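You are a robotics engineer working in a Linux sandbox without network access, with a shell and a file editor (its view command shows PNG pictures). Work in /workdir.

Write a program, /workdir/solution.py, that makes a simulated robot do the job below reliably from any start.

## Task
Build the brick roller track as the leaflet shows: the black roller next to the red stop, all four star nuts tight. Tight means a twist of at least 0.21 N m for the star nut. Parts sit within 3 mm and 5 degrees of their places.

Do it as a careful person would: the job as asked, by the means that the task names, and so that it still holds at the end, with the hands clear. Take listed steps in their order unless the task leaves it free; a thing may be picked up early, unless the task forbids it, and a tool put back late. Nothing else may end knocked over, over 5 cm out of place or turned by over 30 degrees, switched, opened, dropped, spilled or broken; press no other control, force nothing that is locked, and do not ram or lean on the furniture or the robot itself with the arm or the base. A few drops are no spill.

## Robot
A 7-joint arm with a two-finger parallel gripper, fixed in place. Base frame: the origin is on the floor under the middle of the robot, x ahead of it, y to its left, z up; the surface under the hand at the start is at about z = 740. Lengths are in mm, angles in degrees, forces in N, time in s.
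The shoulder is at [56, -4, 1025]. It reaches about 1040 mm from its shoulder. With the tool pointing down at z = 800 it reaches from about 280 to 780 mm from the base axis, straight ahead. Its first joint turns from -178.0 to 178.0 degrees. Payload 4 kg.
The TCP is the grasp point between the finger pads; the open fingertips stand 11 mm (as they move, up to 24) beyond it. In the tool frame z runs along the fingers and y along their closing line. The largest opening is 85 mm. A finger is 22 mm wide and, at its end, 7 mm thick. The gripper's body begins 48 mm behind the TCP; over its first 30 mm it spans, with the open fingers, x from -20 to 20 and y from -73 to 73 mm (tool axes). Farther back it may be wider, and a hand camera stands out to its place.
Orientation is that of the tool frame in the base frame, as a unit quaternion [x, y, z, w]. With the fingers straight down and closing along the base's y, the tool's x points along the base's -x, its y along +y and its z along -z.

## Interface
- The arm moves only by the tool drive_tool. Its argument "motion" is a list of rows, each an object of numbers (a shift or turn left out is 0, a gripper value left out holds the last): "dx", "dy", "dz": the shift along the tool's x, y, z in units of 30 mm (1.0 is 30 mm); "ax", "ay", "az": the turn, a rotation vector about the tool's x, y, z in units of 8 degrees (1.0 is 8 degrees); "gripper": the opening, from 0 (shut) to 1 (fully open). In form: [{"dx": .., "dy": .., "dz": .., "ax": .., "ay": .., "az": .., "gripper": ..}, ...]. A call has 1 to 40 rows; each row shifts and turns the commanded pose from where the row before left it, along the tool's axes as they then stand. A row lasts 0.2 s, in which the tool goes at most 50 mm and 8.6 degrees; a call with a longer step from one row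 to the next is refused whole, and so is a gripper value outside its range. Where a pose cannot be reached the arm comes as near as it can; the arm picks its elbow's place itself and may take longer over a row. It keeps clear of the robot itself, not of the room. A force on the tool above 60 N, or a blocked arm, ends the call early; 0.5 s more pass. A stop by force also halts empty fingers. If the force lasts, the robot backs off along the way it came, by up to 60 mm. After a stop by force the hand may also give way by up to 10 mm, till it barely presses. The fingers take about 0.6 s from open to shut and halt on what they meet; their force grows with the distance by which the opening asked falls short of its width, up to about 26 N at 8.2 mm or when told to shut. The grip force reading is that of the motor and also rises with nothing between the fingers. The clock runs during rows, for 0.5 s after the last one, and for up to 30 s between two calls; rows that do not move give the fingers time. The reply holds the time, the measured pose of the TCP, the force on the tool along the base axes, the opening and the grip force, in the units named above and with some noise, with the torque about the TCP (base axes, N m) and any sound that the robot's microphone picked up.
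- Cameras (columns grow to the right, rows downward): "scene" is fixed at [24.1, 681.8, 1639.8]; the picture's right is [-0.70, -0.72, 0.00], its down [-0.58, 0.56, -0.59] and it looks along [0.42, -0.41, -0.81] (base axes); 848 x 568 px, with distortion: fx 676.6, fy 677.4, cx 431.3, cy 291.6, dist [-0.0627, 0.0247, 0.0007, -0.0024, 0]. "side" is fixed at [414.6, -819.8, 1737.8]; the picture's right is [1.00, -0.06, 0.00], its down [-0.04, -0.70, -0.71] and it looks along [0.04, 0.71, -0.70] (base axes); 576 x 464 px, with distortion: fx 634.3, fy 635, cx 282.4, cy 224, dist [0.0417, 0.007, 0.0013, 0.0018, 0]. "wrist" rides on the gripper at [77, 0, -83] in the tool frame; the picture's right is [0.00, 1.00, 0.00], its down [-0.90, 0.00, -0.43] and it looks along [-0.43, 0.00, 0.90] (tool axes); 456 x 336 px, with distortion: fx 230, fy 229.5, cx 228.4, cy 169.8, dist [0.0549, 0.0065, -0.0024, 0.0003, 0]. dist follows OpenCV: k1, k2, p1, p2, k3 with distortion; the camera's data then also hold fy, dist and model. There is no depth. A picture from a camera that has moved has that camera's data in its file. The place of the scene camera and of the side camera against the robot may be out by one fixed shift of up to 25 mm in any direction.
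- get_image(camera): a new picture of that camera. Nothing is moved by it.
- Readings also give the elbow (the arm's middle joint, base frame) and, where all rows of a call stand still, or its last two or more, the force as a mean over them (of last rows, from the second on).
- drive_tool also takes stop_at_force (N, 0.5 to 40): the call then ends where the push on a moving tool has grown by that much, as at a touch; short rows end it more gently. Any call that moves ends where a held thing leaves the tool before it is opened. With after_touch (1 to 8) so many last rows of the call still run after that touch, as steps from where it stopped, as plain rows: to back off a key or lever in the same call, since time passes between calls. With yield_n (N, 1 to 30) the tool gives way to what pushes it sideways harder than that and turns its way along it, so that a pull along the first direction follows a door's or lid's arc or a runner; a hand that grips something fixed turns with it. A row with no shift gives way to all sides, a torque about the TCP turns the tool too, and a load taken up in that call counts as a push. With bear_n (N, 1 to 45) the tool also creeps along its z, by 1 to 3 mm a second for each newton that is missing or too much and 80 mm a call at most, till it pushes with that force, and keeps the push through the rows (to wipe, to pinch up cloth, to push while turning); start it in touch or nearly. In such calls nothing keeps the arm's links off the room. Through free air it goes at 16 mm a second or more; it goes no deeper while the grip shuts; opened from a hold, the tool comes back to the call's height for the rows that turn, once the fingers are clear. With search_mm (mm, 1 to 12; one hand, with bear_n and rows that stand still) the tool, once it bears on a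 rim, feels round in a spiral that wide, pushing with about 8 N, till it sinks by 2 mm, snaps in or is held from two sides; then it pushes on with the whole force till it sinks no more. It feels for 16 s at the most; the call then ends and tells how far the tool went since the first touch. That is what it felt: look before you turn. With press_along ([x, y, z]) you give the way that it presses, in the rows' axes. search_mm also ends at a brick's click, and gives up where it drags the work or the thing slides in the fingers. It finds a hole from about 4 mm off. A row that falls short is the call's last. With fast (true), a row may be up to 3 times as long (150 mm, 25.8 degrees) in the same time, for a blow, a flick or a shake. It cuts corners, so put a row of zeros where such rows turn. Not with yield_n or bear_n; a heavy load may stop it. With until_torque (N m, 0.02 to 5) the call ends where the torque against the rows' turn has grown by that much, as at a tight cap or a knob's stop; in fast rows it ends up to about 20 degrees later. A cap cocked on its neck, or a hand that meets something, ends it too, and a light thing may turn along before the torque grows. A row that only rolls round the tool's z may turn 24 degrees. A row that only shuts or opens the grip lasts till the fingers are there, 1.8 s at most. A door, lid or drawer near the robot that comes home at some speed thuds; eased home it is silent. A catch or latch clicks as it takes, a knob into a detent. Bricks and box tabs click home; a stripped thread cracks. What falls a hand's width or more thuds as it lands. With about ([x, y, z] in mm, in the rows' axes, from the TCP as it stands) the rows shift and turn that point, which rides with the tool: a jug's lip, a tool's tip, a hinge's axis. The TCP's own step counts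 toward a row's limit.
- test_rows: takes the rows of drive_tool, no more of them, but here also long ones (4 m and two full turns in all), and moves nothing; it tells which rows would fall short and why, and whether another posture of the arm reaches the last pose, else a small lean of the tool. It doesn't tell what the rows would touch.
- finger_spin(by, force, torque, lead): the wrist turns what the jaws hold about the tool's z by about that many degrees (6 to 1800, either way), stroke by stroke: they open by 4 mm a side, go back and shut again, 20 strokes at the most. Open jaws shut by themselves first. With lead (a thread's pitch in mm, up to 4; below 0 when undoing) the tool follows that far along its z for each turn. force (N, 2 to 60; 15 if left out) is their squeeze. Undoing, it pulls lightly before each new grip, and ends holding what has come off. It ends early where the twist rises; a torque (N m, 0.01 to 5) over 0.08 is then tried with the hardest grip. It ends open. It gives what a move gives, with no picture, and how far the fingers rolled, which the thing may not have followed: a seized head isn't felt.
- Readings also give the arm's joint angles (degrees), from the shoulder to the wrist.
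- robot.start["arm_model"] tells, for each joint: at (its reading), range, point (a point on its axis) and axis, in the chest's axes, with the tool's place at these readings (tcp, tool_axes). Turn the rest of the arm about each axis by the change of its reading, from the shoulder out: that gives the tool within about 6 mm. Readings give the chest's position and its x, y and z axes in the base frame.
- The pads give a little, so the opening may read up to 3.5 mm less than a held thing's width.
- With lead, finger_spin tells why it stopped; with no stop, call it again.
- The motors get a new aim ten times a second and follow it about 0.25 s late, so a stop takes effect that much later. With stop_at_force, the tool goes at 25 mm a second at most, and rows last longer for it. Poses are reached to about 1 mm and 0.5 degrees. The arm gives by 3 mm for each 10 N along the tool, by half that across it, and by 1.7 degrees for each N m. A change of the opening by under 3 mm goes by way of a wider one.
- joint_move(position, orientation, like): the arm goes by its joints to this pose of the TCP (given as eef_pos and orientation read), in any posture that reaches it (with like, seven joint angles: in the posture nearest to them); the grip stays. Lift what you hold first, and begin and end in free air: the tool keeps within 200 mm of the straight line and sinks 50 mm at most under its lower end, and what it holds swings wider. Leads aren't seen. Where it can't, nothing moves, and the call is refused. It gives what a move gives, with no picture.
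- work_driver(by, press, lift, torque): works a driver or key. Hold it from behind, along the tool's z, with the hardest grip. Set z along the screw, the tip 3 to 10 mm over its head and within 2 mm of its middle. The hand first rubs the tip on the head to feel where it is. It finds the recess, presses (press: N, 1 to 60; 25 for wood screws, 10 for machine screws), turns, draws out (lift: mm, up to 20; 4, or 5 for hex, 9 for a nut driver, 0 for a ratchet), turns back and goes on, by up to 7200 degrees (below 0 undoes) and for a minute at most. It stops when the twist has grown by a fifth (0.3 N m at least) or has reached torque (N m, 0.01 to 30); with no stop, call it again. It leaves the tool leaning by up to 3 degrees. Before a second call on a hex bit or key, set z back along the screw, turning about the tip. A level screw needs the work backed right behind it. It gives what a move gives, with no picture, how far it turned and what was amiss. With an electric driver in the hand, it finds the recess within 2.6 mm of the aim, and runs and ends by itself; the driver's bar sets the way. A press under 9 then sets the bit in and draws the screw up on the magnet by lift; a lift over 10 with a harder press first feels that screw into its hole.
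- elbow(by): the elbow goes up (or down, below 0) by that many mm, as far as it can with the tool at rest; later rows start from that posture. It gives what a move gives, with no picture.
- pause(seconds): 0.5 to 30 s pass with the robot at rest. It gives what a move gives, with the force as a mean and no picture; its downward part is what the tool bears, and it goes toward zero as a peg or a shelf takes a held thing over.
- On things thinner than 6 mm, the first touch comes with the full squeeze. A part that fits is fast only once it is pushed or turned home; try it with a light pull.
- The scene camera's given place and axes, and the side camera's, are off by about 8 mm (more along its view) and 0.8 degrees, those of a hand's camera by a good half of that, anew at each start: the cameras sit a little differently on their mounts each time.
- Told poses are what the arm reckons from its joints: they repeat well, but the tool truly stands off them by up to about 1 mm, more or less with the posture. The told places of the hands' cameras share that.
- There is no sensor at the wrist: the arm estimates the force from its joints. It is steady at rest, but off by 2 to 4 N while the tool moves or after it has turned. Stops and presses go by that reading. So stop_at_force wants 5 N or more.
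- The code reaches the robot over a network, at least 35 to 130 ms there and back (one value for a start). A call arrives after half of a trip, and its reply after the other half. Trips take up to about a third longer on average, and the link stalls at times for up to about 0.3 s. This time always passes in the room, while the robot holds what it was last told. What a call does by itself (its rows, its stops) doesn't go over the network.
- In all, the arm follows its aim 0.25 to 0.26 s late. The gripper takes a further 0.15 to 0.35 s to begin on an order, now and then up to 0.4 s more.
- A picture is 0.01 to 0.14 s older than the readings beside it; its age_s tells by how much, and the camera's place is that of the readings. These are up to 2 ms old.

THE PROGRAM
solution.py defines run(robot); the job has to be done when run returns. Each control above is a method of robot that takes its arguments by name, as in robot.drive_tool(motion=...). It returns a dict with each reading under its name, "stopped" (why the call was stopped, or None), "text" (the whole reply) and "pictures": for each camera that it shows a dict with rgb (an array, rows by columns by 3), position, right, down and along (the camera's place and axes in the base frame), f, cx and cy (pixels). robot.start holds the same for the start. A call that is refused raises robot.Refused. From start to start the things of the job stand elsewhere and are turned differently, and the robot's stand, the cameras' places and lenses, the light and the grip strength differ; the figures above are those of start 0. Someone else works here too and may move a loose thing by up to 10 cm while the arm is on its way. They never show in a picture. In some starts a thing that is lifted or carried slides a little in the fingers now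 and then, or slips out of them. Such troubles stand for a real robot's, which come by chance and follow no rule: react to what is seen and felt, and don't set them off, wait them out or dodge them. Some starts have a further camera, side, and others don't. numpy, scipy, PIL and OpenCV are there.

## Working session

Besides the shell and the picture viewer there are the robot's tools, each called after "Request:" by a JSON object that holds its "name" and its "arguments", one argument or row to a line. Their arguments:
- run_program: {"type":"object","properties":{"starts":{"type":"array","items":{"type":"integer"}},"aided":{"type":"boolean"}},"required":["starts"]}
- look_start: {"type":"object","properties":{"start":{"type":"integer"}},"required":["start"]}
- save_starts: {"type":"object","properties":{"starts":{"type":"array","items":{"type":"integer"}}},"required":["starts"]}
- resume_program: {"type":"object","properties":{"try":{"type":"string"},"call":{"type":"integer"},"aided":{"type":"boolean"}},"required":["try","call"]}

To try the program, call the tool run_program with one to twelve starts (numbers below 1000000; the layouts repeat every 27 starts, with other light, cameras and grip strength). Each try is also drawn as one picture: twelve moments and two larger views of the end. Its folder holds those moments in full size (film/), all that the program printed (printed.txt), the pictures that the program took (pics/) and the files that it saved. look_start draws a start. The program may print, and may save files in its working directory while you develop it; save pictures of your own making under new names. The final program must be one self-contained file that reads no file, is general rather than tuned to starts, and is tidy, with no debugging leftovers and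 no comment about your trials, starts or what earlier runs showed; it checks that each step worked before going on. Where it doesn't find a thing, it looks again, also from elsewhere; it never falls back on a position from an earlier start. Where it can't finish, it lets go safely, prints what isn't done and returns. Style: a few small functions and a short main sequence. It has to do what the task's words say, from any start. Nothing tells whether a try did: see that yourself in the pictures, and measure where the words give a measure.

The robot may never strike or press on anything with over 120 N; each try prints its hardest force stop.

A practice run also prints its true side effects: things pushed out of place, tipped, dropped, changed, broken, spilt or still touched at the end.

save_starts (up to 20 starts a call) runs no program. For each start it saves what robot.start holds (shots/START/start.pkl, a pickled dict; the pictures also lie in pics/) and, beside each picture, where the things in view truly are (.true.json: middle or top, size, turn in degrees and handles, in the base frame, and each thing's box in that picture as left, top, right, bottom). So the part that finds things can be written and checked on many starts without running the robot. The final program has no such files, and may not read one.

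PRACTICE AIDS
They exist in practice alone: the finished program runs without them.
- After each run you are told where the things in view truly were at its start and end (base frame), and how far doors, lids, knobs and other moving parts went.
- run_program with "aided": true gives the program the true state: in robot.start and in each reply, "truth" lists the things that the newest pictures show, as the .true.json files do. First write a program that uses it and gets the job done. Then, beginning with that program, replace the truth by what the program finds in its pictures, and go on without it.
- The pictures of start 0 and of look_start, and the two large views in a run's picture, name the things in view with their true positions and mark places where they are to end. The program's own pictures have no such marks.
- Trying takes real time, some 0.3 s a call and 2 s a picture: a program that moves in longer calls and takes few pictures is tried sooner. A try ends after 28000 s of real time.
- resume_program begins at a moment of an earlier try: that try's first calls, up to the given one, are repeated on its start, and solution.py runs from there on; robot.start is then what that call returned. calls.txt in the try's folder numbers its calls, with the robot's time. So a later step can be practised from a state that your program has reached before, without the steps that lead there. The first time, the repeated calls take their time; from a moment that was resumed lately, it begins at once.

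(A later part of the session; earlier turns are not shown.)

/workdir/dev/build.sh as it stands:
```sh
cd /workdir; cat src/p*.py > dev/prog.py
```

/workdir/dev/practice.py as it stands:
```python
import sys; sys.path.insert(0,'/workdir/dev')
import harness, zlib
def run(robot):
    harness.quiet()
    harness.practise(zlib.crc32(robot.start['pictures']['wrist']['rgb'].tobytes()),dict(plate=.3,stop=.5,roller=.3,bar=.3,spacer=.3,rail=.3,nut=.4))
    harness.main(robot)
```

```bash
cd /workdir; cat src/p3_arm.py src/p4_plan.py
```

```text
# ------------------------------------------------------------------ the arm

SHOULDER = np.array([60.0, 0, 1025])
UPPER_ARM, FOREARM, HAND_LENGTH, REACH = 421, 314, 309.5, 729


def hand_at(at, yaw, tilt=0):
    """Fingers down; at yaw 0 the camera is on the -x side, and a positive tilt raises it."""
    return frame(at, (0, 0, yaw)) @ frame(turn=(0, 180 + tilt, 0))


def bearing(point):
    return np.degrees(np.arctan2(point[1] - SHOULDER[1], point[0] - SHOULDER[0]))


def wrist_of(hand):
    return hand[:3, 3] - HAND_LENGTH * hand[:3, 2]


def heading(hand):
    """The yaw of the closing line, counted so that turning to it never crosses the wrist's stop."""
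    outward = bearing(wrist_of(hand))
    return outward + (np.degrees(np.arctan2(-hand[0, 1], hand[1, 1])) - outward) % 360 - 360


def roll_of(hand):
    """How far the wrist is rolled from where the camera faces outward."""
    return abs(heading(hand) + 180 - bearing(wrist_of(hand)))


def in_reach(hand, margin=0):
    """Whether the arm gets there with its elbow up and its wrist bent downward and in range."""
    line = wrist_of(hand) - SHOULDER
    span = norm(line)
    if not 290 + margin < span < REACH - margin or norm(line[:2]) < 150:
        return False
    line /= span
    along = (span ** 2 + UPPER_ARM ** 2 - FOREARM ** 2) / (2 * span)
    forearm = unit((span - along) * line - np.sqrt(UPPER_ARM ** 2 - along ** 2) * unit(UP - line[2] * line))
    bend = np.degrees(np.arccos(forearm @ hand[:3, 2]))
    downward = np.cross(forearm, hand[:3, 2]) @ unit(np.cross(UP, line)) > margin / 40
    return downward and bend < 114 - margin and roll_of(hand) < 160 - 2 * margin


def path(start, goal, step=45, long_way=False):
    """Poses a row apart along the straight line; long_way turns the way the wrist's stop allows."""
    spin = heading(goal) - heading(start) if long_way else 0
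    rest = twist(inv(frame(turn=(0, 0, spin)) @ start) @ goal)[3:]
    count = int(max(apart(start, goal) / step, (abs(spin) + norm(rest)) / 8)) + 1
    poses = []
    for k in np.arange(1, count + 1) / count:
        poses.append(frame(turn=(0, 0, spin * k)) @ start @ frame(turn=rest * k))
        poses[-1][:3, 3] = start[:3, 3] * (1 - k) + goal[:3, 3] * k
    return poses


def rows_for(start, moves):
    """The rows for these poses and openings of the fingers, and the pose at their end."""
    rows = []
    for move in moves:
        if np.isscalar(move):
            rows.append({"gripper": min(move / OPEN, 1.0)})
        else:
            step = twist(inv(start) @ move) / (30, 30, 30, 8, 8, 8)
            rows.append(dict(zip(("dx", "dy", "dz", "ax", "ay", "az"), step.tolist())))
            start = move
    return rows, start


class Arm:
    """Moves by poses in the base frame. The aim is the pose last commanded; a load pushes the tool off it."""

    def __init__(self, robot):
        self.robot, self.reading = robot, robot.start
        self.camera = Camera(robot.start)
        self.aim = self.pose
        self.load = self.hold = None  # the thing in the hand, and its pose in the tool's frame

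    @property
    def pose(self):
        return tool_pose(self.reading)

    @property
    def width(self):
        return self.reading["width"]

    def call(self, control, **arguments):
        try:
            return getattr(self.robot, control)(**arguments)
        except self.robot.Refused as refusal:
            raise Trouble(refusal) from None

    def can_follow(self, poses):
        rows, _ = rows_for(self.aim, poses[::-(len(poses) // 40 + 1)][::-1])
        return "would fall short" not in self.call("test_rows", motion=rows)

    def follow(self, moves, opening=None, rest=0, **options):
        """Drives through poses and openings of the fingers; false where a stop that was asked for ended it."""
        moves = moves + moves[-1:] * rest
        for first in range(0, len(moves), 40):
            rows, aim = rows_for(self.aim, moves[first:first + 40])
            if opening is not None:
                rows[0]["gripper"] = min(opening / OPEN, 1.0)
            self.reading = self.call("drive_tool", motion=rows, **options)
            stopped, miss = self.reading["stopped"], twist(inv(aim) @ self.pose)
            if stopped or norm(miss[:3]) > 8 + norm(self.reading["wrist_force"]) or norm(miss[3:]) > 6:
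                self.aim = self.pose
                if options and stopped and "left the tool" not in stopped:
                    return False
                raise Trouble(stopped or "the arm fell short of its way")
            self.aim = aim
        return True

    def go(self, goal, step=45, **options):
        return self.follow(path(self.aim, goal, step), **options)

    def rise(self, height, step=45, **options):
        return self.go(raised(self.aim, height), step, **options)

    def correct(self, goal, step=45, **options):
        """Moves by as much as the tool is measured to be off the goal."""
        self.aim = self.pose
        return self.go(goal, step, rest=2, **options)

    def grip(self, opening):
        self.follow([opening])

    def look(self):
        picture = self.call("get_image", camera="wrist")["pictures"]["wrist"]
        return View(self.camera, picture, self.pose, min(self.width, OPEN), close=bool(self.load))

    def pose_at(self, angles):
        """The tool's pose at these joint angles."""
        start, model = self.robot.start, self.robot.start["arm_model"]
        pose = chest = frame(start["chest position"])
        for angle, at, point, axis in zip(angles, model["at"], model["point"], model["axis"]):
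            pose = pose @ frame(point, np.multiply(axis, angle - at)) @ frame(np.negative(point))
        return pose @ inv(chest) @ tool_pose(start)

    def move_joints(self, angles):
        pose = self.pose_at(angles)
        self.reading = self.call("joint_move", position=pose[:3, 3].tolist(), like=angles.tolist(),
                                 orientation=Rotation.from_matrix(pose[:3, :3]).as_quat().tolist())
        self.aim = self.pose
        if self.reading["stopped"]:
            raise Trouble(self.reading["stopped"])

    def points(self, opening=0):
        """Points on the hand and its load, in the tool's frame."""
        points = hand_points(round(min(OPEN, max(self.width, opening))))
        return np.vstack([points, apply(self.hold, self.load.kind.points)]) if self.load else points

# ------------------------------------------------------------------ the bench and ways across it

class Bench:
    """All that is known to stand on the table."""

    def __init__(self, bed, top, room):
        self.bed, self.top, self.room = bed, top, room
        self.loose, self.seated, self.rack = [], [], []
        self.cleared = []  # the neighbours that were moved aside for the part in hand
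        self.setbacks = 0  # of the step in hand

    def whim(self):
        """A chance cost, so that a choice that keeps failing is not made again and again."""
        return 10 * max(0, self.setbacks - 1) * random()

    @property
    def track(self):
        return [self.bed, *self.seated]

    def parts(self, without=None):
        return solids_of(thing for thing in self.track + self.loose if thing is not without)

    def obstacles(self, without=None):
        return [self.top, *self.room, *self.rack, *self.parts(without)]


def hand_clearance(hand, opening, solids):
    return clearance(solids, apply(hand, hand_points(round(opening))))


def drawn_in(hand, radius=REACH, always=False):
    """The pose moved level till it is in reach and the wrist no farther out than this, or always just so far."""
    x, y, z = wrist_of(hand) - SHOULDER
    out, radius = np.array([x, y, 0]), min(radius, np.sqrt((REACH - 2) ** 2 - z ** 2))
    return frame(unit(out) * radius - out) @ hand if always or norm(out) > radius else hand


def routes(start, goal, solids, points):
    """Ways up, across and down on which these points of hand and load stay clear, over the studs if they can."""
    room = min(12, *(clearance(solids, apply(pose, points)) - 1 for pose in (start, goal)))
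    for level, radius in product((860, 900, 950, 1010, 1060, 825, 790, 0), (None, 560, 440)):
        first, last = (drawn_in(raised(pose, max(0, level - apply(pose, points)[:, 2].min())))
                       for pose in (start, goal))
        stops = [first, last, goal]
        if radius:
            inner = path(drawn_in(first, radius), drawn_in(last, radius), long_way=True)
            stops[1:1] = drawn_in(first, radius), drawn_in(inner[len(inner) // 2], radius, always=True), inner[-1]
        onward = [pose for a, b in zip(stops, stops[1:]) for pose in path(a, b, long_way=True)]
        poses = path(start, first) + onward
        if all(in_reach(pose) for pose in onward) and all(
                clearance(solids, apply(pose, points)) > room
                for a, b in zip([start, *poses], poses) for pose in path(a, b, 20)):
            yield [b for a, b in zip([start, *poses], poses) if not np.allclose(a, b)] or [goal]


def unwind(arm, solids):
    """Lifts the hand and takes the arm by its joints into the posture of rest, on a clear one of a few ways."""
    with suppress(Trouble):
        arm.go(drawn_in(raised(arm.aim, max(0, 1050 - arm.aim[2, 3]))))
    now, points = np.array(arm.reading["joint angles"]), arm.points()
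    rest = np.array([np.clip(bearing(wrist_of(arm.pose)), -20, 50), 20, 0, 90, 0, 60, 0])

    def way(leading, step):
        stops = now, np.where(np.isin(range(1, 8), leading), rest, now), rest
        return [angles for a, b in zip(stops, stops[1:])
                for angles in np.linspace(a, b, int(np.ceil(np.abs(b - a).max() / step)) + 1)[1:]]

    leading = max(([], [5, 6, 7], [4, 5, 6], [1, 2, 3, 4], [2, 4], [2]), key=lambda joints: min(
        [15] + [clearance(solids, apply(arm.pose_at(angles), points)) for angles in way(joints, 5)]))
    for angles in way(leading, 40):
        arm.move_joints(angles)


def travel(arm, bench, goal, opening=None, onward=()):
    """Takes the hand and its load to the goal by a clear way, into a posture from which it reaches the onward poses."""
    solids, points = bench.obstacles(arm.load), arm.points(opening or 0)
    for unwound in (False, True):
        if unwound:
            unwind(arm, solids)
        arm.aim = arm.pose
        for poses in islice(routes(arm.aim, goal, solids, points), 8):
            if arm.can_follow([*poses, *onward]):
                return arm.follow(poses, opening, rest=2)
    raise Trouble("no clear way for the hand")


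# ------------------------------------------------------------------ choosing a grasp

# The hand's pose in the part's frame; a swing is a turn that closing gives the part, and a rough grasp may turn it any way.
Grasp = namedtuple("Grasp", "cost hand width swing rough", defaults=(0, False))
QUARTER_TURNS = Rotation.create_group("O").as_matrix()
PLAY = 12  # how much wider than a part the fingers open


def turned(rotation):
    pose = np.eye(4)
    pose[:3, :3] = rotation
    return pose


def grip_frames(thing, up):
    """Frames in the part with z toward "up" and y along a possible closing line, with its size in them."""
    kind = thing.kind
    if kind in (SPACER, NUT) and abs(up[2]) > 0.7:
        flip = frame(turn=(0 if up[2] > 0 else 180, 0, 0))
        return [(flip @ frame(turn=(0, 0, yaw)), kind.size) for yaw in range(0, 360, 15)]
    best = max(rotation[:, 2] @ up for rotation in QUARTER_TURNS)
    frames = [(turned(r), np.abs(r.T @ kind.size)) for r in QUARTER_TURNS if r[:, 2] @ up > best - 1e-6]
    return [(pose, size) for pose, size in frames if size[1] < OPEN - PLAY]


def grasps(thing, up, tilts, swings=(0,)):
    """Grasps from the side "up", with the pads low on the part."""
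    found = []
    for (pose, (length, width, height)), tilt in product(grip_frames(thing, up), tilts):
        sin, cos = np.sin(np.radians(abs(tilt))), np.cos(np.radians(tilt))
        deepest = 15 if thing.kind is NUT else min(height - 2, 24)
        for shift, depth in product((0, 8, -8, 16, -16, 24) if length > 40 else (0, 4), (deepest, deepest - 4)):
            centre = (-shift, 0, height / 2 - depth + 10 * cos + 11 * sin)
            hand = pose @ hand_at(centre, 0, tilt) @ frame((0, 0, 10 - fingertip(width)))
            x, _, z = apply(inv(hand) @ pose, (15 - length / 2, 0, height / 2))
            blind = x - 77 > 0.12 * (z + 83)  # the camera would not see the far hole
            cost = (abs(tilt - 10) / 2 + abs(shift) * (0.7 if length > 40 else 8) - 3 * depth
                    + blind * (5 if thing.kind is PLATE else 22))
            found += [Grasp(cost + 3 * abs(swing), hand, width, swing) for swing in swings if depth > 6]
    return sorted(found, key=lambda grasp: grasp.cost)


def rough_grasps(thing):
    """Grasps round a small part from any side, however it lies."""
    size = norm(thing.kind.size[1:])
    return [Grasp(tilt, inv(thing.pose) @ hand_at(thing.pose[:3, 3] + 6 * UP, yaw, tilt) @ frame((0, 0, 8 - fingertip(size))),
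                  size, rough=True) for tilt, yaw in product(range(10, 66, 10), range(0, 360, 20))]


def on_end(thing):
    return abs(thing.pose[2, 0]) > 0.7 and thing.kind.size[0] > 40


def hand_for(thing, grasp):
    """The hand's pose and opening for taking the thing where it lies."""
    swung = frame(turn=(0, 0, grasp.swing)) @ thing.pose
    swung[:3, 3] = thing.pose[:3, 3]
    return swung @ grasp.hand, grasp.width + PLAY + abs(grasp.swing) + 24 * on_end(thing)


def hand_fits(hand, opening, solids, lift, room):
    """Whether the hand can come straight down to this pose from that height."""
    return (hand[2, 2] < -0.4 and in_reach(hand, 4) and in_reach(raised(hand, lift), 2)
            and all(hand_clearance(raised(hand, h), opening, solids) > room for h in (0, 12, lift / 2, lift)))


def headroom(kind, pose):
    """How far the hand has to rise from a part in this pose to be clear of it."""
    return max(LOOK, (kind.points @ pose[2, :3]).max() + 50)


def strain(hand):
    """The cost of a pose for the wrist."""
    return (roll_of(hand) / 45) ** 2 + 130 * max(0, hand[2, 2] + 0.7)


def plan(bench, thing, options, goals, lift):
    """The best of these grasps with which the thing can be taken and put at one of the goals, and that goal."""
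    others = bench.obstacles(thing)
    options = sorted(options, key=lambda grasp: grasp.cost + strain(hand_for(thing, grasp)[0]) + bench.whim())
    for room, grasp in product((1.5, 0.2), options):
        hand, opening = hand_for(thing, grasp)
        if hand_fits(hand, opening, others + thing.solids * (not grasp.swing), headroom(thing.kind, thing.pose), room) and (
                not grasp.swing or clearance(others[1:], apply(hand @ inv(grasp.hand), thing.kind.points)) > 3):
            for goal in sorted(goals, key=lambda goal: roll_of(goal @ grasp.hand) > 110):
                if hand_fits(goal @ grasp.hand, grasp.width + 8, others, lift, room):
                    return grasp, goal
    return None


def alike(kind, pose):
    """The poses in which a part of this kind sits just as in the given one."""
    spins = range(0, 360, 20 if kind in (SPACER, NUT) else 180)
    rolls = (0, 10, -10, 20, -20, 30, -30) if kind is ROLLER else (0,) if kind in (PLATE, NUT) else (0, 180)
    return [pose @ frame(turn=(0, 0, spin)) @ frame(turn=(roll, 0, 0)) for roll in rolls for spin in spins]


def tops(thing):
    """The directions in the thing that may point up in the track, and do not point down now if there is a choice."""
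    return [UP] if thing.kind in (PLATE, NUT) else [top for top in (UP, -UP) if top @ thing.pose[2, :3] > -0.3]


def upright_grasps(thing, tilts=range(0, 66, 5), swings=(0,)):
    """The grasps with which the thing can be set down the right way up."""
    return sorted((grasp for top in tops(thing) for grasp in grasps(thing, top, tilts, swings)), key=lambda grasp: grasp.cost)


def on_the_table(bench, points):
    return (np.abs(points - bench.top.pose[:3, 3]) < bench.top.half - 25)[:, :2].all()


def place_cost(bench, pose, room):
    """Roomy places within easy reach are the best."""
    return abs(norm(pose[:2, 3] - SHOULDER[:2]) - 520) / 10 - room + bench.whim()


def free_places(bench, thing, ups):
    """Poses for the thing on the bare table, with one of these of its directions up; the best first."""
    others, found = bench.obstacles(thing)[1:], []
    for up, radius, angle, yaw in product(ups, range(360, 721, 40), range(-66, 76, 7), range(10, 360, 20)):
        pose = lying(thing.kind, up, SHOULDER[:2] + polar(radius, angle), angle + yaw)
        placed = apply(pose, thing.kind.points[::5])
        if on_the_table(bench, placed) and (room := clearance(others, placed)) > 12:
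            found.append((place_cost(bench, pose, room), pose))
    return [pose for _, pose in sorted(found, key=lambda entry: entry[0])]


def is_handy(bench, thing, pose, options):
    """Whether one of these grasps would fit if the thing lay there."""
    solids = bench.obstacles(thing) + moved(pose, thing.kind.solids)
    return any(hand_fits(pose @ grasp.hand, grasp.width + PLAY, solids, headroom(thing.kind, pose), 1.5)
               for grasp in options)


def handy_places(bench, thing, ups, options):
    return list(islice((pose for pose in free_places(bench, thing, ups) if is_handy(bench, thing, pose, options[:12])), 150))


def nearest_axis(direction):
    return max(np.vstack([np.eye(3), -np.eye(3)]), key=lambda axis: axis @ direction)


def moves_toward_upright(bench, thing):
    """Sets of grasps, places and the height to clear there that would make the thing easier to take, the best first.

    A plate or stop that has fallen over is stood on its end. Another such part is turned toward upright
    as far as the hand can, and tips over when it is let go. Failing that, it is laid where there is room.
    """
    kind, up, top = thing.kind, thing.pose[2, :3], tops(thing)[0]
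    face, options = nearest_axis(up), grasps(thing, up, range(-15, 66, 5))
    if up @ top > 0.3 or on_end(thing):
        swings = range(-40, 41, 8) if kind.size[0] > 90 and up @ top > 0.9 else (0,)
        yield upright_grasps(thing, swings=swings), handy_places(bench, thing, tops(thing), upright_grasps(thing, [10])), 30
    elif kind in (PLATE, STOP):
        stands = handy_places(bench, thing, [ALONG, -ALONG], upright_grasps(thing, [45]))
        yield grasps(thing, up, range(35, 56, 5)), stands, kind.size[0] / 2 + 50
        yield options, handy_places(bench, thing, [face], grasps(thing, face, [45])), 30
    else:
        side, lean = nearest_axis(up * (1, 1, 0)), np.degrees(np.arccos(max(up @ top, -1)))
        for turn, drop in ((100, 0), (85, 0), (70, 0), (70, 10), (55, 15)):
            if turn < lean + 10:
                places = free_places(bench, thing, [polar(1, lean - turn) @ (top, side)])[:90]
                yield options, [raised(place, drop) for place in places], 30
    if kind.size[0] < 40:
        yield rough_grasps(thing), [raised(place, 4) for place in free_places(bench, thing, [up])[:90]], 30


def better_place(bench, thing):
    """A grasp and a place on the table from where the thing is easier to take, or None."""
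    return next(filter(None, (plan(bench, thing, *move) for move in moves_toward_upright(bench, thing))), None)


def rolls(thing):
    return thing.kind is ROLLER or thing.kind is SPACER and abs(thing.pose[2, 2]) < 0.7


def ways_out(bench, thing):
    """The level shifts by which the thing can be drawn without meeting anything, the best first."""
    others, points, found = bench.obstacles(thing)[1:], apply(thing.pose, thing.kind.points), []
    least = min(clearance(others, points), 3) - 1
    for length, angle in product((15,) if rolls(thing) else (25, 50, 80), range(0, 360, 20)):
        way = np.r_[polar(length, angle), 0]
        rooms = [clearance(others, points + share * way) for share in np.linspace(0.2, 1, 5)]
        if min(rooms) > least and on_the_table(bench, points + way):
            found.append((place_cost(bench, frame(way) @ thing.pose, rooms[-1]), way))
    return [way for _, way in sorted(found, key=lambda entry: entry[0]) if not on_end(thing)]


def way_to_drag(bench, thing, ways):
    """A pose of the shut hand on top of the thing, and its way for the first of these shifts that it can make."""
    others, half = bench.obstacles(thing), thing.kind.size[0] / 2
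    for way in ways:
        way = way * (2 if rolls(thing) else 1)
        for tilt, along, yaw in product(range(0, 61, 15), (0, 0.4 * half, -0.4 * half), range(0, 360, 30)):
            spot = apply(thing.pose, ALONG * along)
            top = next(h for h in range(60, -1, -1) if clearance(thing.solids, (spot + h * UP)[None]) < 1)
            hand = hand_at(spot + (top + 11 * np.sin(np.radians(tilt))) * UP, yaw, tilt) @ frame((0, 0, -fingertip(0)))
            if roll_of(hand) < 110 and all(hand_fits(frame(share * way) @ hand, 0, others, 40, 2) for share in (0, 0.5, 1)):
                return hand, way
    return None
```

```bash
cd /workdir; cat src/p5_work.py src/p6_nuts.py src/p7_main.py
```

```text
# ------------------------------------------------------------------ looking round

LOOK = 85  # height of the close look over a grasp
SURVEY = [(420, 10, angle) for angle in (-25, 3, 31, 59)] + [(600, 38, angle) for angle in (62, 44, 20, -2, -24)]


def survey(arm, solids, attempt):
    """Pictures of the whole table from above all that stands on it; each attempt takes them from elsewhere."""
    views, aside = [], (0, 11, -11)[attempt % 3]
    unwind(arm, solids)
    for radius, tilt, angle in SURVEY:
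        pose = hand_at((*(SHOULDER[:2] + polar(radius, angle + aside)), 1080), angle + aside - 180, tilt)
        arm.follow(path(arm.aim, pose, long_way=True), OPEN, rest=2)
        views.append(arm.look())
    return views


def look_from(arm, bench, poses):
    """Pictures from those of the poses that the hand can get to."""
    views = []
    for pose in poses:
        if in_reach(pose, 2) and hand_clearance(pose, OPEN, bench.obstacles()) > 8:
            travel(arm, bench, pose, OPEN)
            views.append(arm.look())
    return views


def round_the_bed(arm, bench):
    stands = (((30, -40, 200), 0, 30), ((60, -70, 170), 0, 40), ((0, -110, 220), -90, 25),
              ((0, -80, 210), -90, 5), ((-30, -50, 200), -180, 30))
    return look_from(arm, bench, [bench.bed.pose @ hand_at(*stand) for stand in stands])


def round_a_plate(arm, bench):
    """Close pictures of the nearer side plate, with the hand turned to four sides."""
    spots = [apply(thing.pose, (x, 0, 55)) for thing in bench.loose if thing.kind is PLATE for x in (-78, 0, 78)]
    at = min(spots, key=lambda point: abs(norm(point - SHOULDER) - 580), default=apply(bench.bed.pose, (0, 0, 130)))
    return look_from(arm, bench, [hand_at(at, bearing(at) - yaw) for yaw in (45, 135, 225, 315)])


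def round_a_thing(arm, bench, thing):
    """Close pictures of the thing from several sides."""
    at = thing.pose[:3, 3] + UP * (35 + thing.kind.size[0] / 3)
    stands = ((110, 5), (135, 45), (180, 55), (180, 25), (225, 45), (250, 5))
    return look_from(arm, bench, [hand_at(at, bearing(at) - yaw, tilt) @ frame((0, 0, -50)) for yaw, tilt in stands])


def nearest(views, thing, count=4):
    """The views that show the thing best."""
    points = corners(thing.solids[0])[None]
    return sorted(views, key=lambda v: -sample(v.clear, v.pixels(points)).mean() / apart(v.pose, thing.pose))[:count]


def open_table(bench):
    """Which cells of the map are on the table and not behind the leaflet."""
    points = np.dstack([GRID, np.full(GRID.shape[:2], TABLE)])
    leaflet = bench.room[0]
    behind = Solid(leaflet.pose @ frame((200, 0, 0)), leaflet.half + (200, 0, 100), 0)
    return (distance(bench.top, points - 20 * UP) < 0) & (distance(behind, points) > 0)


def is_new(bench, thing):
    return clearance(bench.parts(), thing.pose[None, :3, 3]) > 3


def rests(bench, thing, leeway):
    """Whether a new thing could lie there: on something, and not in the table."""
    points = apply(thing.pose, thing.kind.points)
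    return is_new(bench, thing) and points[:, 2].min() > TABLE - leeway and clearance(bench.obstacles(), points) < leeway


def missing(bench):
    return [kind for kind in KINDS for _ in range(kind.count - sum(t.kind is kind for t in bench.loose + bench.seated))]


def brightness(views, thing):
    points = apply(thing.pose, [[(x, y, 14) for x in range(-40, 41, 10)] for y in (-6, 0, 6)])
    return np.mean(np.concatenate([sample(v.colour("light"), v.pixels(points))[sample(v.clear, v.pixels(points)) > 0.9]
                                   for v in views]))


def mark_black(views, bench):
    """Once all rollers are found and none is known to be the black one, it is the darkest."""
    if ROLLER not in missing(bench) and not any(thing.black for thing in bench.loose + bench.seated):
        rollers = [thing for thing in bench.loose if thing.kind is ROLLER]
        min(rollers, key=lambda roller: brightness(views, roller)).black = True


def take_stock(views, bench):
    """Finds the parts that stand upright on the table or in the rack."""
    for kind in KINDS:
        for score, thing in candidates(views, kind, open_table(bench), lift=3 * (kind is ROLLER)):
            if score < 0.4 or kind not in missing(bench):
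                break
            if is_new(bench, thing) and (fit_nut if kind is NUT else fit)(nearest(views, thing), thing) > 0.5:
                bench.loose.append(thing)
    mark_black(views, bench)


def sightings(views, bench, kind):
    """What may be a lost part of this kind in the views: in any lie, on the table, on other parts or on a seat."""
    ups = kind.ups[:2] if kind.size[0] > 40 else [UP]
    spots = (thing for lift, up in product((0, 40, 80), ups)
             for _, thing in islice(candidates(views, kind, open_table(bench), up, lift), kind.count + 6))
    for thing in chain(spots, (Thing(kind, bench.bed.pose @ seat) for seat in SEATS[kind])):
        if is_new(bench, thing) and fit_lie(nearest(views, thing), thing, bench.parts()) > 0.4 and rests(bench, thing, 10):
            yield thing


def examine(arm, bench, thing):
    """Finds from close by how a loose thing lies, and forgets it if it is not there."""
    views = round_a_thing(arm, bench, thing)
    bench.loose.remove(thing)
    if fit_lie(views, thing, bench.parts()) > 0.5 and rests(bench, thing, 4):
        thing.astray = True
        bench.loose.append(thing)


def find_parts(arm, bench, views):
    """Keeps the loose parts that still lie where they did, and searches for the others."""
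    for thing in list(bench.loose):
        seen = Thing(thing.kind, thing.pose)
        if fit(nearest(views, seen), seen, others=bench.parts(thing)) < 0.45 or apart(seen.pose, thing.pose) > 4:
            bench.loose.remove(thing)
    for kind in dict.fromkeys(missing(bench)):
        for thing in islice(sightings(views, bench, kind), 3 + missing(bench).count(kind)):
            bench.loose.append(thing)
            examine(arm, bench, thing)
            if kind not in missing(bench):
                break
    mark_black(views, bench)


def find_bed(views):
    """The bed as the survey shows it, with its pins to the right."""
    for _, bed in candidates(views, BED):
        if bed.pose[1, 0] > 0:
            bed.pose = bed.pose @ frame(turn=(0, 0, 180))
        fit(views, bed, reaches=(8, 6, 4))
        return bed
    raise Trouble("the track bed was not found")


def move_track(bench, pose):
    shift(bench.track, pose @ inv(bench.bed.pose))


def locate_bed(arm, bench, views=()):
    """Measures the bed from several sides, and takes along what sits on it."""
    bed = Thing(BED, bench.bed.pose)
    views = [*views, *round_the_bed(arm, bench)]
    if fit(views, bed, LEVEL, (8, 6, 4, 3, 2, 2, 2), bench.parts(bench.bed)) < 0.6:
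        raise Trouble("the track bed is not where it was seen")
    move_track(bench, bed.pose)
    return views


def look_again(arm, bench):
    views = survey(arm, bench.obstacles(), bench.setbacks - 1)
    if fit(views, Thing(BED, bench.bed.pose), reaches=(8, 6, 4, 2), others=bench.parts(bench.bed)) < 0.4:
        move_track(bench, find_bed(views).pose)
    find_parts(arm, bench, locate_bed(arm, bench, views))


def explore(arm, attempt):
    """Finds the bed, the room and the parts, and corrects the camera's seat on them."""
    views = survey(arm, (), attempt)
    arm.camera.learn_wood(views)
    bed = find_bed(views)
    bench = Bench(bed, *find_room(views, bed))
    views += round_the_bed(arm, bench)
    calibrate(views, [bed])
    bench.top, bench.room = find_room(views, bed)
    take_stock(views, bench)
    if missing(bench):
        views += survey(arm, bench.obstacles(), attempt + 1)
        take_stock(views, bench)
    rollers = [thing.pose[:2, 3] for thing in bench.loose if thing.kind is ROLLER]
    if not rollers:
        raise Trouble("the rollers were not found")
    x, y = np.median(rollers, 0)
    bench.rack = [box((x, y, TABLE), (128, 260, 6))] + [box((x + side, y, TABLE + 10), (8, 260, 20)) for side in (60, -60)]
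    views += round_a_plate(arm, bench)
    calibrate(views, [bed] + [thing for thing in bench.loose if thing.kind is not ROLLER])
    return bench


# ------------------------------------------------------------------ taking and placing

def look_closely(arm, bench, thing, reaches, leeway):
    """Corrects where the thing lies from one picture; trouble if it is not about there, lengthwise too."""
    view, seen, others = arm.look(), Thing(thing.kind, thing.pose), bench.parts(thing)
    agreement = fit([view], seen, reaches=reaches, others=others)
    edges = edges_found(view, seen, edges_in_sight(view, seen, others), 2)
    at_the_ends = np.abs(apply(inv(seen.pose), edges[:, :3])[:, 0]) > thing.kind.size[0] / 2 - 25
    crosswise = edges[at_the_ends & (np.abs(unit(edges[:, 3:6]) @ seen.pose[:3, 0]) > 0.5), 6]
    jump = norm(apply(seen.pose, thing.kind.ends) - apply(thing.pose, thing.kind.ends), axis=1).max()
    if agreement < 0.45 or jump > leeway or len(crosswise) > 5 and np.mean(np.abs(crosswise) < 1.2) < 0.15:
        raise Trouble(f"the {thing.kind.name} is not where it was seen")
    thing.pose = seen.pose


def pick(arm, bench, thing, grasp):
    """Takes the thing into the hand."""
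    hand, opening = hand_for(thing, grasp)
    travel(arm, bench, raised(hand, LOOK), opening, [hand])
    look_closely(arm, bench, thing, (10, 6, 4, 3, 2), 12)
    arm.correct(raised(hand_for(thing, grasp)[0], 30))
    look_closely(arm, bench, thing, (6, 4, 3, 2), 3.5)
    if not arm.correct(hand_for(thing, grasp)[0], 15, stop_at_force=12):
        raise Trouble(f"the fingers met something over the {thing.kind.name}")
    look_closely(arm, bench, thing, (4, 3, 2), 3.5)
    arm.grip(0)
    if arm.width < 10 if grasp.rough else abs(arm.width - grasp.width + 1) > 3:
        raise Trouble(f"the {thing.kind.name} is not between the fingers")
    arm.load, arm.hold = thing, inv(grasp.hand)
    if not grasp.swing:
        arm.hold[[0, 2], 3] = (inv(arm.pose) @ thing.pose)[[0, 2], 3]
    arm.rise(40, 15, rest=2)
    see_hold(arm)


def see_hold(arm):
    """Looks whether the load has slid or swung between the pads, and returns the picture."""
    view, kind, pads = arm.look(), arm.load.kind, frame((0, 0, fingertip(arm.width) - 10))
    if kind is not ROLLER:
        kept, seen = Thing(kind, arm.pose @ arm.hold), Thing(kind, arm.pose @ arm.hold)
        as_kept = fit([view], kept, (0.3, 0.5, 0.5, 0, 0.3, 0.3), (4, 2, 2), pivot=arm.pose @ pads)
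        if fit([view], seen, (1, 0.5, 3, 0, 2, 0.3), (10, 6, 4, 2, 2), pivot=arm.pose @ pads) > max(0.4, as_kept + 0.15):
            change = twist(inv(arm.pose @ pads) @ seen.pose @ inv(arm.hold) @ pads) * (1, 0, 1, 0, 1, 0)
            arm.hold = pads @ frame(change[:3], change[3:]) @ inv(pads) @ arm.hold
    arm.load.pose = arm.pose @ arm.hold
    return view


def load_offsets(arm, goal):
    """How far the two ends of the load are from where they would be at the goal."""
    return apply(arm.pose @ arm.hold, arm.load.kind.ends) - apply(goal, arm.load.kind.ends)


def entry_height(kind, seat):
    """How far over its seat a part is just clear of the studs, pins or slots that take it."""
    if kind is STOP:
        return 20
    if kind is ROLLER:
        return 14
    return STUD_TOP - seat[2, 3] + kind.size[2] / 2


def check_track(view, bench):
    """Trouble if the picture shows neither the bed nor a plate where it is thought to be."""
    offsets = [edges_found(view, part, edges_in_sight(view, part, bench.parts(part)), 3)[:, 6]
               for part in bench.track if part.kind in (BED, PLATE)]
    if max((np.mean(np.abs(found) < 2.5) for found in offsets if len(found) > 30), default=1) < 0.2:
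        raise Trouble("the track bed is not where it was seen")


def line_up(arm, goal):
    """Brings the load to the goal."""
    see_hold(arm)
    for _ in range(5):
        if norm(load_offsets(arm, goal) * (1, 1, 0.4), axis=1).max() < 0.7:
            break
        arm.correct(goal @ inv(arm.hold))


def enter(arm, bench, seat):
    """Lowers the load a little way onto its studs or pins or into its slots, till both ends have gone in.

    Where it stands on them instead, it is lifted and tried a little to the side.
    Returns by how much the touch showed it to hang lower in the fingers than was seen.
    """
    entry, goal, slid = entry_height(arm.load.kind, seat), bench.bed.pose @ seat, 0
    for x, y in ((0, 0), (1.8, 0), (-1.8, 0), (0, 1.8), (0, -1.8), *polar(2.8, np.arange(45, 360, 90)), (0, 0)):
        line_up(arm, raised(goal @ frame((x, y, 0)), entry + slid + 5))
        above = arm.aim
        arm.rise(-5 - min(8, entry + 1), 4, rest=2, stop_at_force=12)
        check_track(see_hold(arm), bench)
        early = load_offsets(arm, goal)[:, 2] - entry
        if early.max() - slid < -min(4, entry / 2):
            return slid
        arm.go(raised(above, max(0, early.min() - slid)), 4, rest=2)
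        slid = np.clip(early.min(), slid, 12)
    raise Trouble(f"the {arm.load.kind.name} does not go onto its seat")


def press_home(arm, bench, seat):
    """Lowers the load till it rests, and checks that this is on its seat; if not, it is left on its studs."""
    goal, kind = bench.bed.pose @ seat, arm.load.kind
    for _ in range(3):
        arm.rise(-load_offsets(arm, goal)[:, 2].mean() - 3, 15, rest=2, stop_at_force=15)
        if norm(load_offsets(arm, goal).mean(0)) < 5:
            return
        arm.go(arm.pose, rest=2)
        see_hold(arm)
    let_go(arm, entry_height(kind, seat) + 20)
    raise Trouble(f"the {kind.name} does not go down")


def draw_bed_forward(arm, bench):
    """Slides the bed by the plate in the hand away from the leaflet, as far as the rack and the parts allow."""
    around = bench.rack + solids_of(thing for thing in bench.loose if thing is not arm.load)
    points = skin(bench.bed.solids[:1], 5)
    way = next((d for d in range(30) if clearance(around, points - (d + 1, 0, 0)) < 4), 30)
    start = arm.pose[:3, 3]
    for _ in range(3):
        left = way - (start - arm.pose[:3, 3])[0]
        if left > 1.5 and norm(arm.reading["wrist_force"]) < 30:
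            arm.go(frame((-left, 0, 0)) @ arm.aim, 4, rest=2)
    shift(bench.track, frame((arm.pose[:3, 3] - start) * (1, 1, 0)))


def let_go(arm, lift):
    """Opens the fingers a little and lifts the hand as far as it goes."""
    arm.go(arm.pose)
    arm.grip(arm.width + 8)
    arm.load = None
    with suppress(Trouble):
        arm.rise(lift, rest=2)


def set_down(arm, bench, place):
    """Puts the load on the table."""
    thing = arm.load
    travel(arm, bench, raised(place, 25) @ inv(arm.hold), onward=[place @ inv(arm.hold)])
    see_hold(arm)
    arm.correct(raised(place, 10) @ inv(arm.hold), 15)
    arm.rise(-12, 4, rest=2, stop_at_force=10)
    thing.pose = frame(load_offsets(arm, place).mean(0) * (1, 1, 0)) @ place
    let_go(arm, headroom(thing.kind, place))


def shift_to(arm, bench, thing, grasp, place):
    pick(arm, bench, thing, grasp)
    set_down(arm, bench, place)
    if grasp.rough or np.abs(place[2, :3]).max() < 0.999:
        examine(arm, bench, thing)


def drag(arm, bench, thing, hand, way):
    """Sets the shut fingertips on the thing and draws it along the table."""
    travel(arm, bench, raised(hand, 25), 0, [hand, frame(way) @ hand])
    arm.rise(-32, 4, rest=2, stop_at_force=8)
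    pressed = raised(arm.pose, -4)
    arm.aim = arm.pose
    arm.follow([pressed, *path(pressed, frame(way) @ pressed, 5)], rest=3, stop_at_force=35)
    shift([thing], frame((arm.pose - pressed)[:3, 3] * (1, 1, 0) / (2 if rolls(thing) else 1)))
    arm.go(arm.pose, rest=2)
    arm.rise(40, 10, rest=2)
    examine(arm, bench, thing)


def rearrange(arm, bench, thing):
    """Moves the thing to where it is easier to take, or else clears a neighbour out of the way."""
    if found := better_place(bench, thing):
        return shift_to(arm, bench, thing, *found)
    ways = ways_out(bench, thing)
    if found := way_to_drag(bench, thing, (way for way in ways if is_handy(
            bench, thing, frame(way) @ thing.pose, grasps(thing, thing.pose[2, :3], (10, 45))[::5]))):
        return drag(arm, bench, thing, *found)
    points = apply(thing.pose, thing.kind.points)
    gaps = {other: distance(other.solids[0], points).min() for other in bench.loose
            if other is not thing and other.kind is not ROLLER and other not in bench.cleared}
    for other in sorted(gaps, key=gaps.get):
        if found := gaps[other] < 120 and better_place(bench, other):
            bench.cleared.append(other)
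            return shift_to(arm, bench, other, *found)
    if found := way_to_drag(bench, thing, ways):
        return drag(arm, bench, thing, *found)
    raise Trouble(f"the {thing.kind.name} cannot be taken where it lies")


def fetch(arm, bench, kind, black, seat):
    """Takes up a part so that it can go onto the seat, and returns the seat as it will sit on it."""
    bench.cleared = []
    for _ in range(10):
        things = sorted((t for t in bench.loose if t.kind is kind and t.black == black),
                        key=lambda t: apart(t.pose, bench.bed.pose @ seat))
        if not things:
            raise Trouble(f"no {kind.name} was found")
        things = [thing for thing in things if thing.astray] or things
        for thing in things:
            found = plan(bench, thing, upright_grasps(thing), alike(kind, bench.bed.pose @ seat),
                         entry_height(kind, seat) + 12)
            if found:
                pick(arm, bench, thing, found[0])
                return inv(bench.bed.pose) @ found[1]
        rearrange(arm, bench, things[0])
    raise Trouble(f"the {kind.name} cannot be brought to its seat")


def count_seated(bench, thing, seat):
    thing.pose = bench.bed.pose @ seat
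    bench.loose.remove(thing)
    bench.seated.append(thing)


def mount(arm, bench, kind, seat, black=False):
    """Puts a part of this kind onto the seat, unless one has dropped onto it."""
    for thing in bench.loose:
        if thing.kind is kind and thing.black == black and apart(thing.pose, bench.bed.pose @ seat) < 3.5:
            return count_seated(bench, thing, seat)
    seat = fetch(arm, bench, kind, black, seat)
    lift, hand = entry_height(kind, seat) + 12, bench.bed.pose @ seat @ inv(arm.hold)
    travel(arm, bench, raised(hand, lift), onward=[hand])
    press_home(arm, bench, raised(seat, enter(arm, bench, seat)))
    if not bench.seated:
        draw_bed_forward(arm, bench)
    count_seated(bench, arm.load, seat)
    let_go(arm, max(lift, 60))

# ------------------------------------------------------------------ the star nuts

PITCH = 1.25
STROKE = 90  # a lobe and a half, so that a picture tells whether the nut turned along
THREAD = 7  # how far over its seat a nut rests on the thread's start


def stroke_poses(bench, nut, at):
    """The hand's poses from the start to the end of a stroke round a nut that stands there."""
    others = bench.obstacles(nut)
    for tilt, aside in product(range(10, 51, 5), (0, 15, -15)):
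        hand = grasps(nut, UP, [tilt])[0].hand
        first = bearing(at) + aside + STROKE / 2 - np.degrees(np.arctan2(hand[1, 0], hand[0, 0]))
        poses = [frame(at, (0, 0, first - angle)) @ hand for angle in np.linspace(0, STROKE, 13)]
        if all(hand_fits(pose, NUT.size[1] + PLAY, others, 40, 2) for pose in poses[::3]):
            return poses
    raise Trouble("the hand cannot turn a nut on its stud")


def stroke(arm, poses, height):
    """Turns the nut on from this height over its seat, with the hardest grip, and swings back open."""
    heights = np.maximum(height - np.linspace(0, PITCH * STROKE / 360, len(poses)), 0)
    turn = [raised(pose, h) for pose, h in zip(poses, heights)]
    arm.aim = arm.pose
    arm.follow([turn[0], 0, *turn[1:]])
    if abs(arm.width - NUT.size[1]) > 4:
        raise Trouble("the star nut is not between the fingers")
    arm.follow([NUT.size[1] + PLAY, *turn[-2::-1]])
    return heights[-1]


def see_nut(arm, bench, nut, poses):
    """Measures the nut from above the end and the start of a stroke."""
    views = []
    for turn in (poses[::-1], poses):
        travel(arm, bench, raised(turn[0], 40), NUT.size[1] + PLAY, turn)
        views.append(arm.look())
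    if fit_nut(views, nut, (3, 3, 4, 0, 0, 10)) < 0.3:
        raise Trouble("the star nut is not on its stud")


def tighten(arm, bench, seat):
    """Turns the nut over this seat till the fingers slip round it, and checks that it is down on the rail."""
    seat = bench.bed.pose @ seat
    nut = min((part for part in bench.seated if part.kind is NUT), key=lambda part: apart(part.pose, seat))
    see_nut(arm, bench, nut, stroke_poses(bench, nut, seat[:3, 3]))
    height, turn = np.clip(nut.pose[2, 3] - seat[2, 3], 0, THREAD), np.nan
    nut.pose[2, 3] = seat[2, 3]
    poses = stroke_poses(bench, nut, nut.pose[:3, 3])
    if not arm.correct(raised(poses[0], height), 15, stop_at_force=12):
        raise Trouble("the fingers met something over the star nut")
    for _ in range(45):
        height = stroke(arm, poses, height)
        if height < PITCH / 2 and fit_nut([arm.look()], nut, (1, 1, 0, 0, 0, 10)) > 0.25:
            before, turn = turn, twist(nut.pose)[5]
            if abs((turn - before + 30) % 60 - 30) < 10:
                break
    else:
        raise Trouble("the star nut does not come tight")
    see_nut(arm, bench, nut, poses)
    if nut.pose[2, 3] - seat[2, 3] > 3:
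        raise Trouble("the star nut sticks before it is down")

# ------------------------------------------------------------------ the job

def steps():
    """The leaflet's steps, each as its name, its function and what that takes."""
    for kind, seats in SEATS.items():
        for number, seat in enumerate(seats, 1):
            name = f"{kind.name} {number}"
            yield name, mount, kind, seat, kind is ROLLER and number == 1
            if kind is NUT:
                yield f"tightening {name}", tighten, raised(seat, -THREAD)
            if kind is NUT or kind is PLATE and number == 1:
                yield f"measuring the bed after {name}", locate_bed


def free_hand(arm, bench):
    """Puts down what the hand holds and lifts the hand off the work."""
    if arm.load and arm.width > 5:
        thing, others = arm.load, bench.obstacles(arm.load)
        arm.rise(30, 10, rest=2, stop_at_force=20)
        up = nearest_axis((arm.pose @ arm.hold)[2, :3])
        for drop, place in product((0, 8, 25), free_places(bench, thing, [up])):
            if hand_fits(raised(place, drop) @ inv(arm.hold), arm.width + 8, others, 30, 1):
                return set_down(arm, bench, raised(place, drop))
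    elif arm.load:
        bench.loose.remove(arm.load)
    let_go(arm, 60)


def persist(arm, bench, step, *arguments):
    """Does the step; after trouble it frees the hand, looks at everything anew and tries again."""
    for bench.setbacks in range(10):
        try:
            if bench.setbacks:
                free_hand(arm, bench)
            if bench.setbacks or missing(bench) and not bench.seated:
                look_again(arm, bench)
            return step(arm, bench, *arguments)
        except Trouble as trouble:
            print("Trouble:", trouble)
    with suppress(Trouble):
        free_hand(arm, bench)
    raise Trouble("too many tries")


def first_look(arm):
    for attempt in range(3):
        try:
            return explore(arm, attempt)
        except Trouble as trouble:
            print("Trouble:", trouble)
    raise Trouble("the work was not found")


def run(robot):
    arm, todo = Arm(robot), list(steps())
    try:
        bench = first_look(arm)
        while todo:
            persist(arm, bench, *todo[0][1:])
            todo.pop(0)
    except Trouble as trouble:
        print(f"Stopped ({trouble}). Not done:", ", ".join(step[0] for step in todo))
    else:
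        with suppress(Trouble):
            unwind(arm, bench.obstacles())
        print("The track is built.")
```

```bash
cd /workdir; sh dev/build.sh; rm -rf dev/src_033; cp -r src dev/src_033; cp dev/practice.py solution.py; cat dev/tr.sh dev/lg.sh dev/lj.sh dev/sm.sh
```

```text
# tr.sh RUN_startN : the troubles of a run with step and call number
awk '/^STEP/{s=$0} /^  #/{n=$1} /^TROUBLE/{t=$0; sub(/TROUBLE in [a-z_]* /,"",t); if(t!=l||n!=m)print s,n,substr($0,12,70); l=t;m=n}' /workdir/runs/$1/log.txt
# lg.sh RUN FROM TO : compact log between two call numbers
awk -v a=$2 -v b=${3:-99999} '/^  #/{n=substr($1,2)+0} n>=a&&n<=b' /workdir/runs/$1/log.txt | sed -e 's/ T\[[^]]*\]//' -e 's/j\[[^]]*\]//' -e 's/  */ /g' -e 's/\[ /[/g' -e 's/,//g' -e "s/{'stop_at_force': /SF/" -e 's/: the force on the tool.*//' | cut -c1-150
# lj.sh RUN FROM TO : compact log with joints
awk -v a=$2 -v b=${3:-99999} '/^  #/{n=substr($1,2)+0} n>=a&&n<=b' /workdir/runs/$1/log.txt | sed -e 's/ T\[[^]]*\]//' -e 's/  */ /g' -e 's/\[ /[/g' -e 's/,//g' -e "s/{'stop_at_force': /SF/" -e 's/: the force on the tool.*//' | cut -c1-150
# per-step summary of a run
grep -E "^STEP|plan|  off|TROUBLE|stopped" /workdir/runs/$1/log.txt | sed -e 's/ T\[[^]]*\]//' -e 's/j\[[^]]*\]//' -e 's/  */ /g' -e 's/,//g' -e 's/\[ /[/g' -e 's/: the force on the tool.*//' -e "s/{'stop_at_force': /SF/" -e 's/ hold .*//' -e 's/plan [0-9.]*s [a-z ]*//' | awk '/^STEP/{printf "\n%s",$0;next}{printf " |%s",$0}' | cut -c1-${2:-420}; echo
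```

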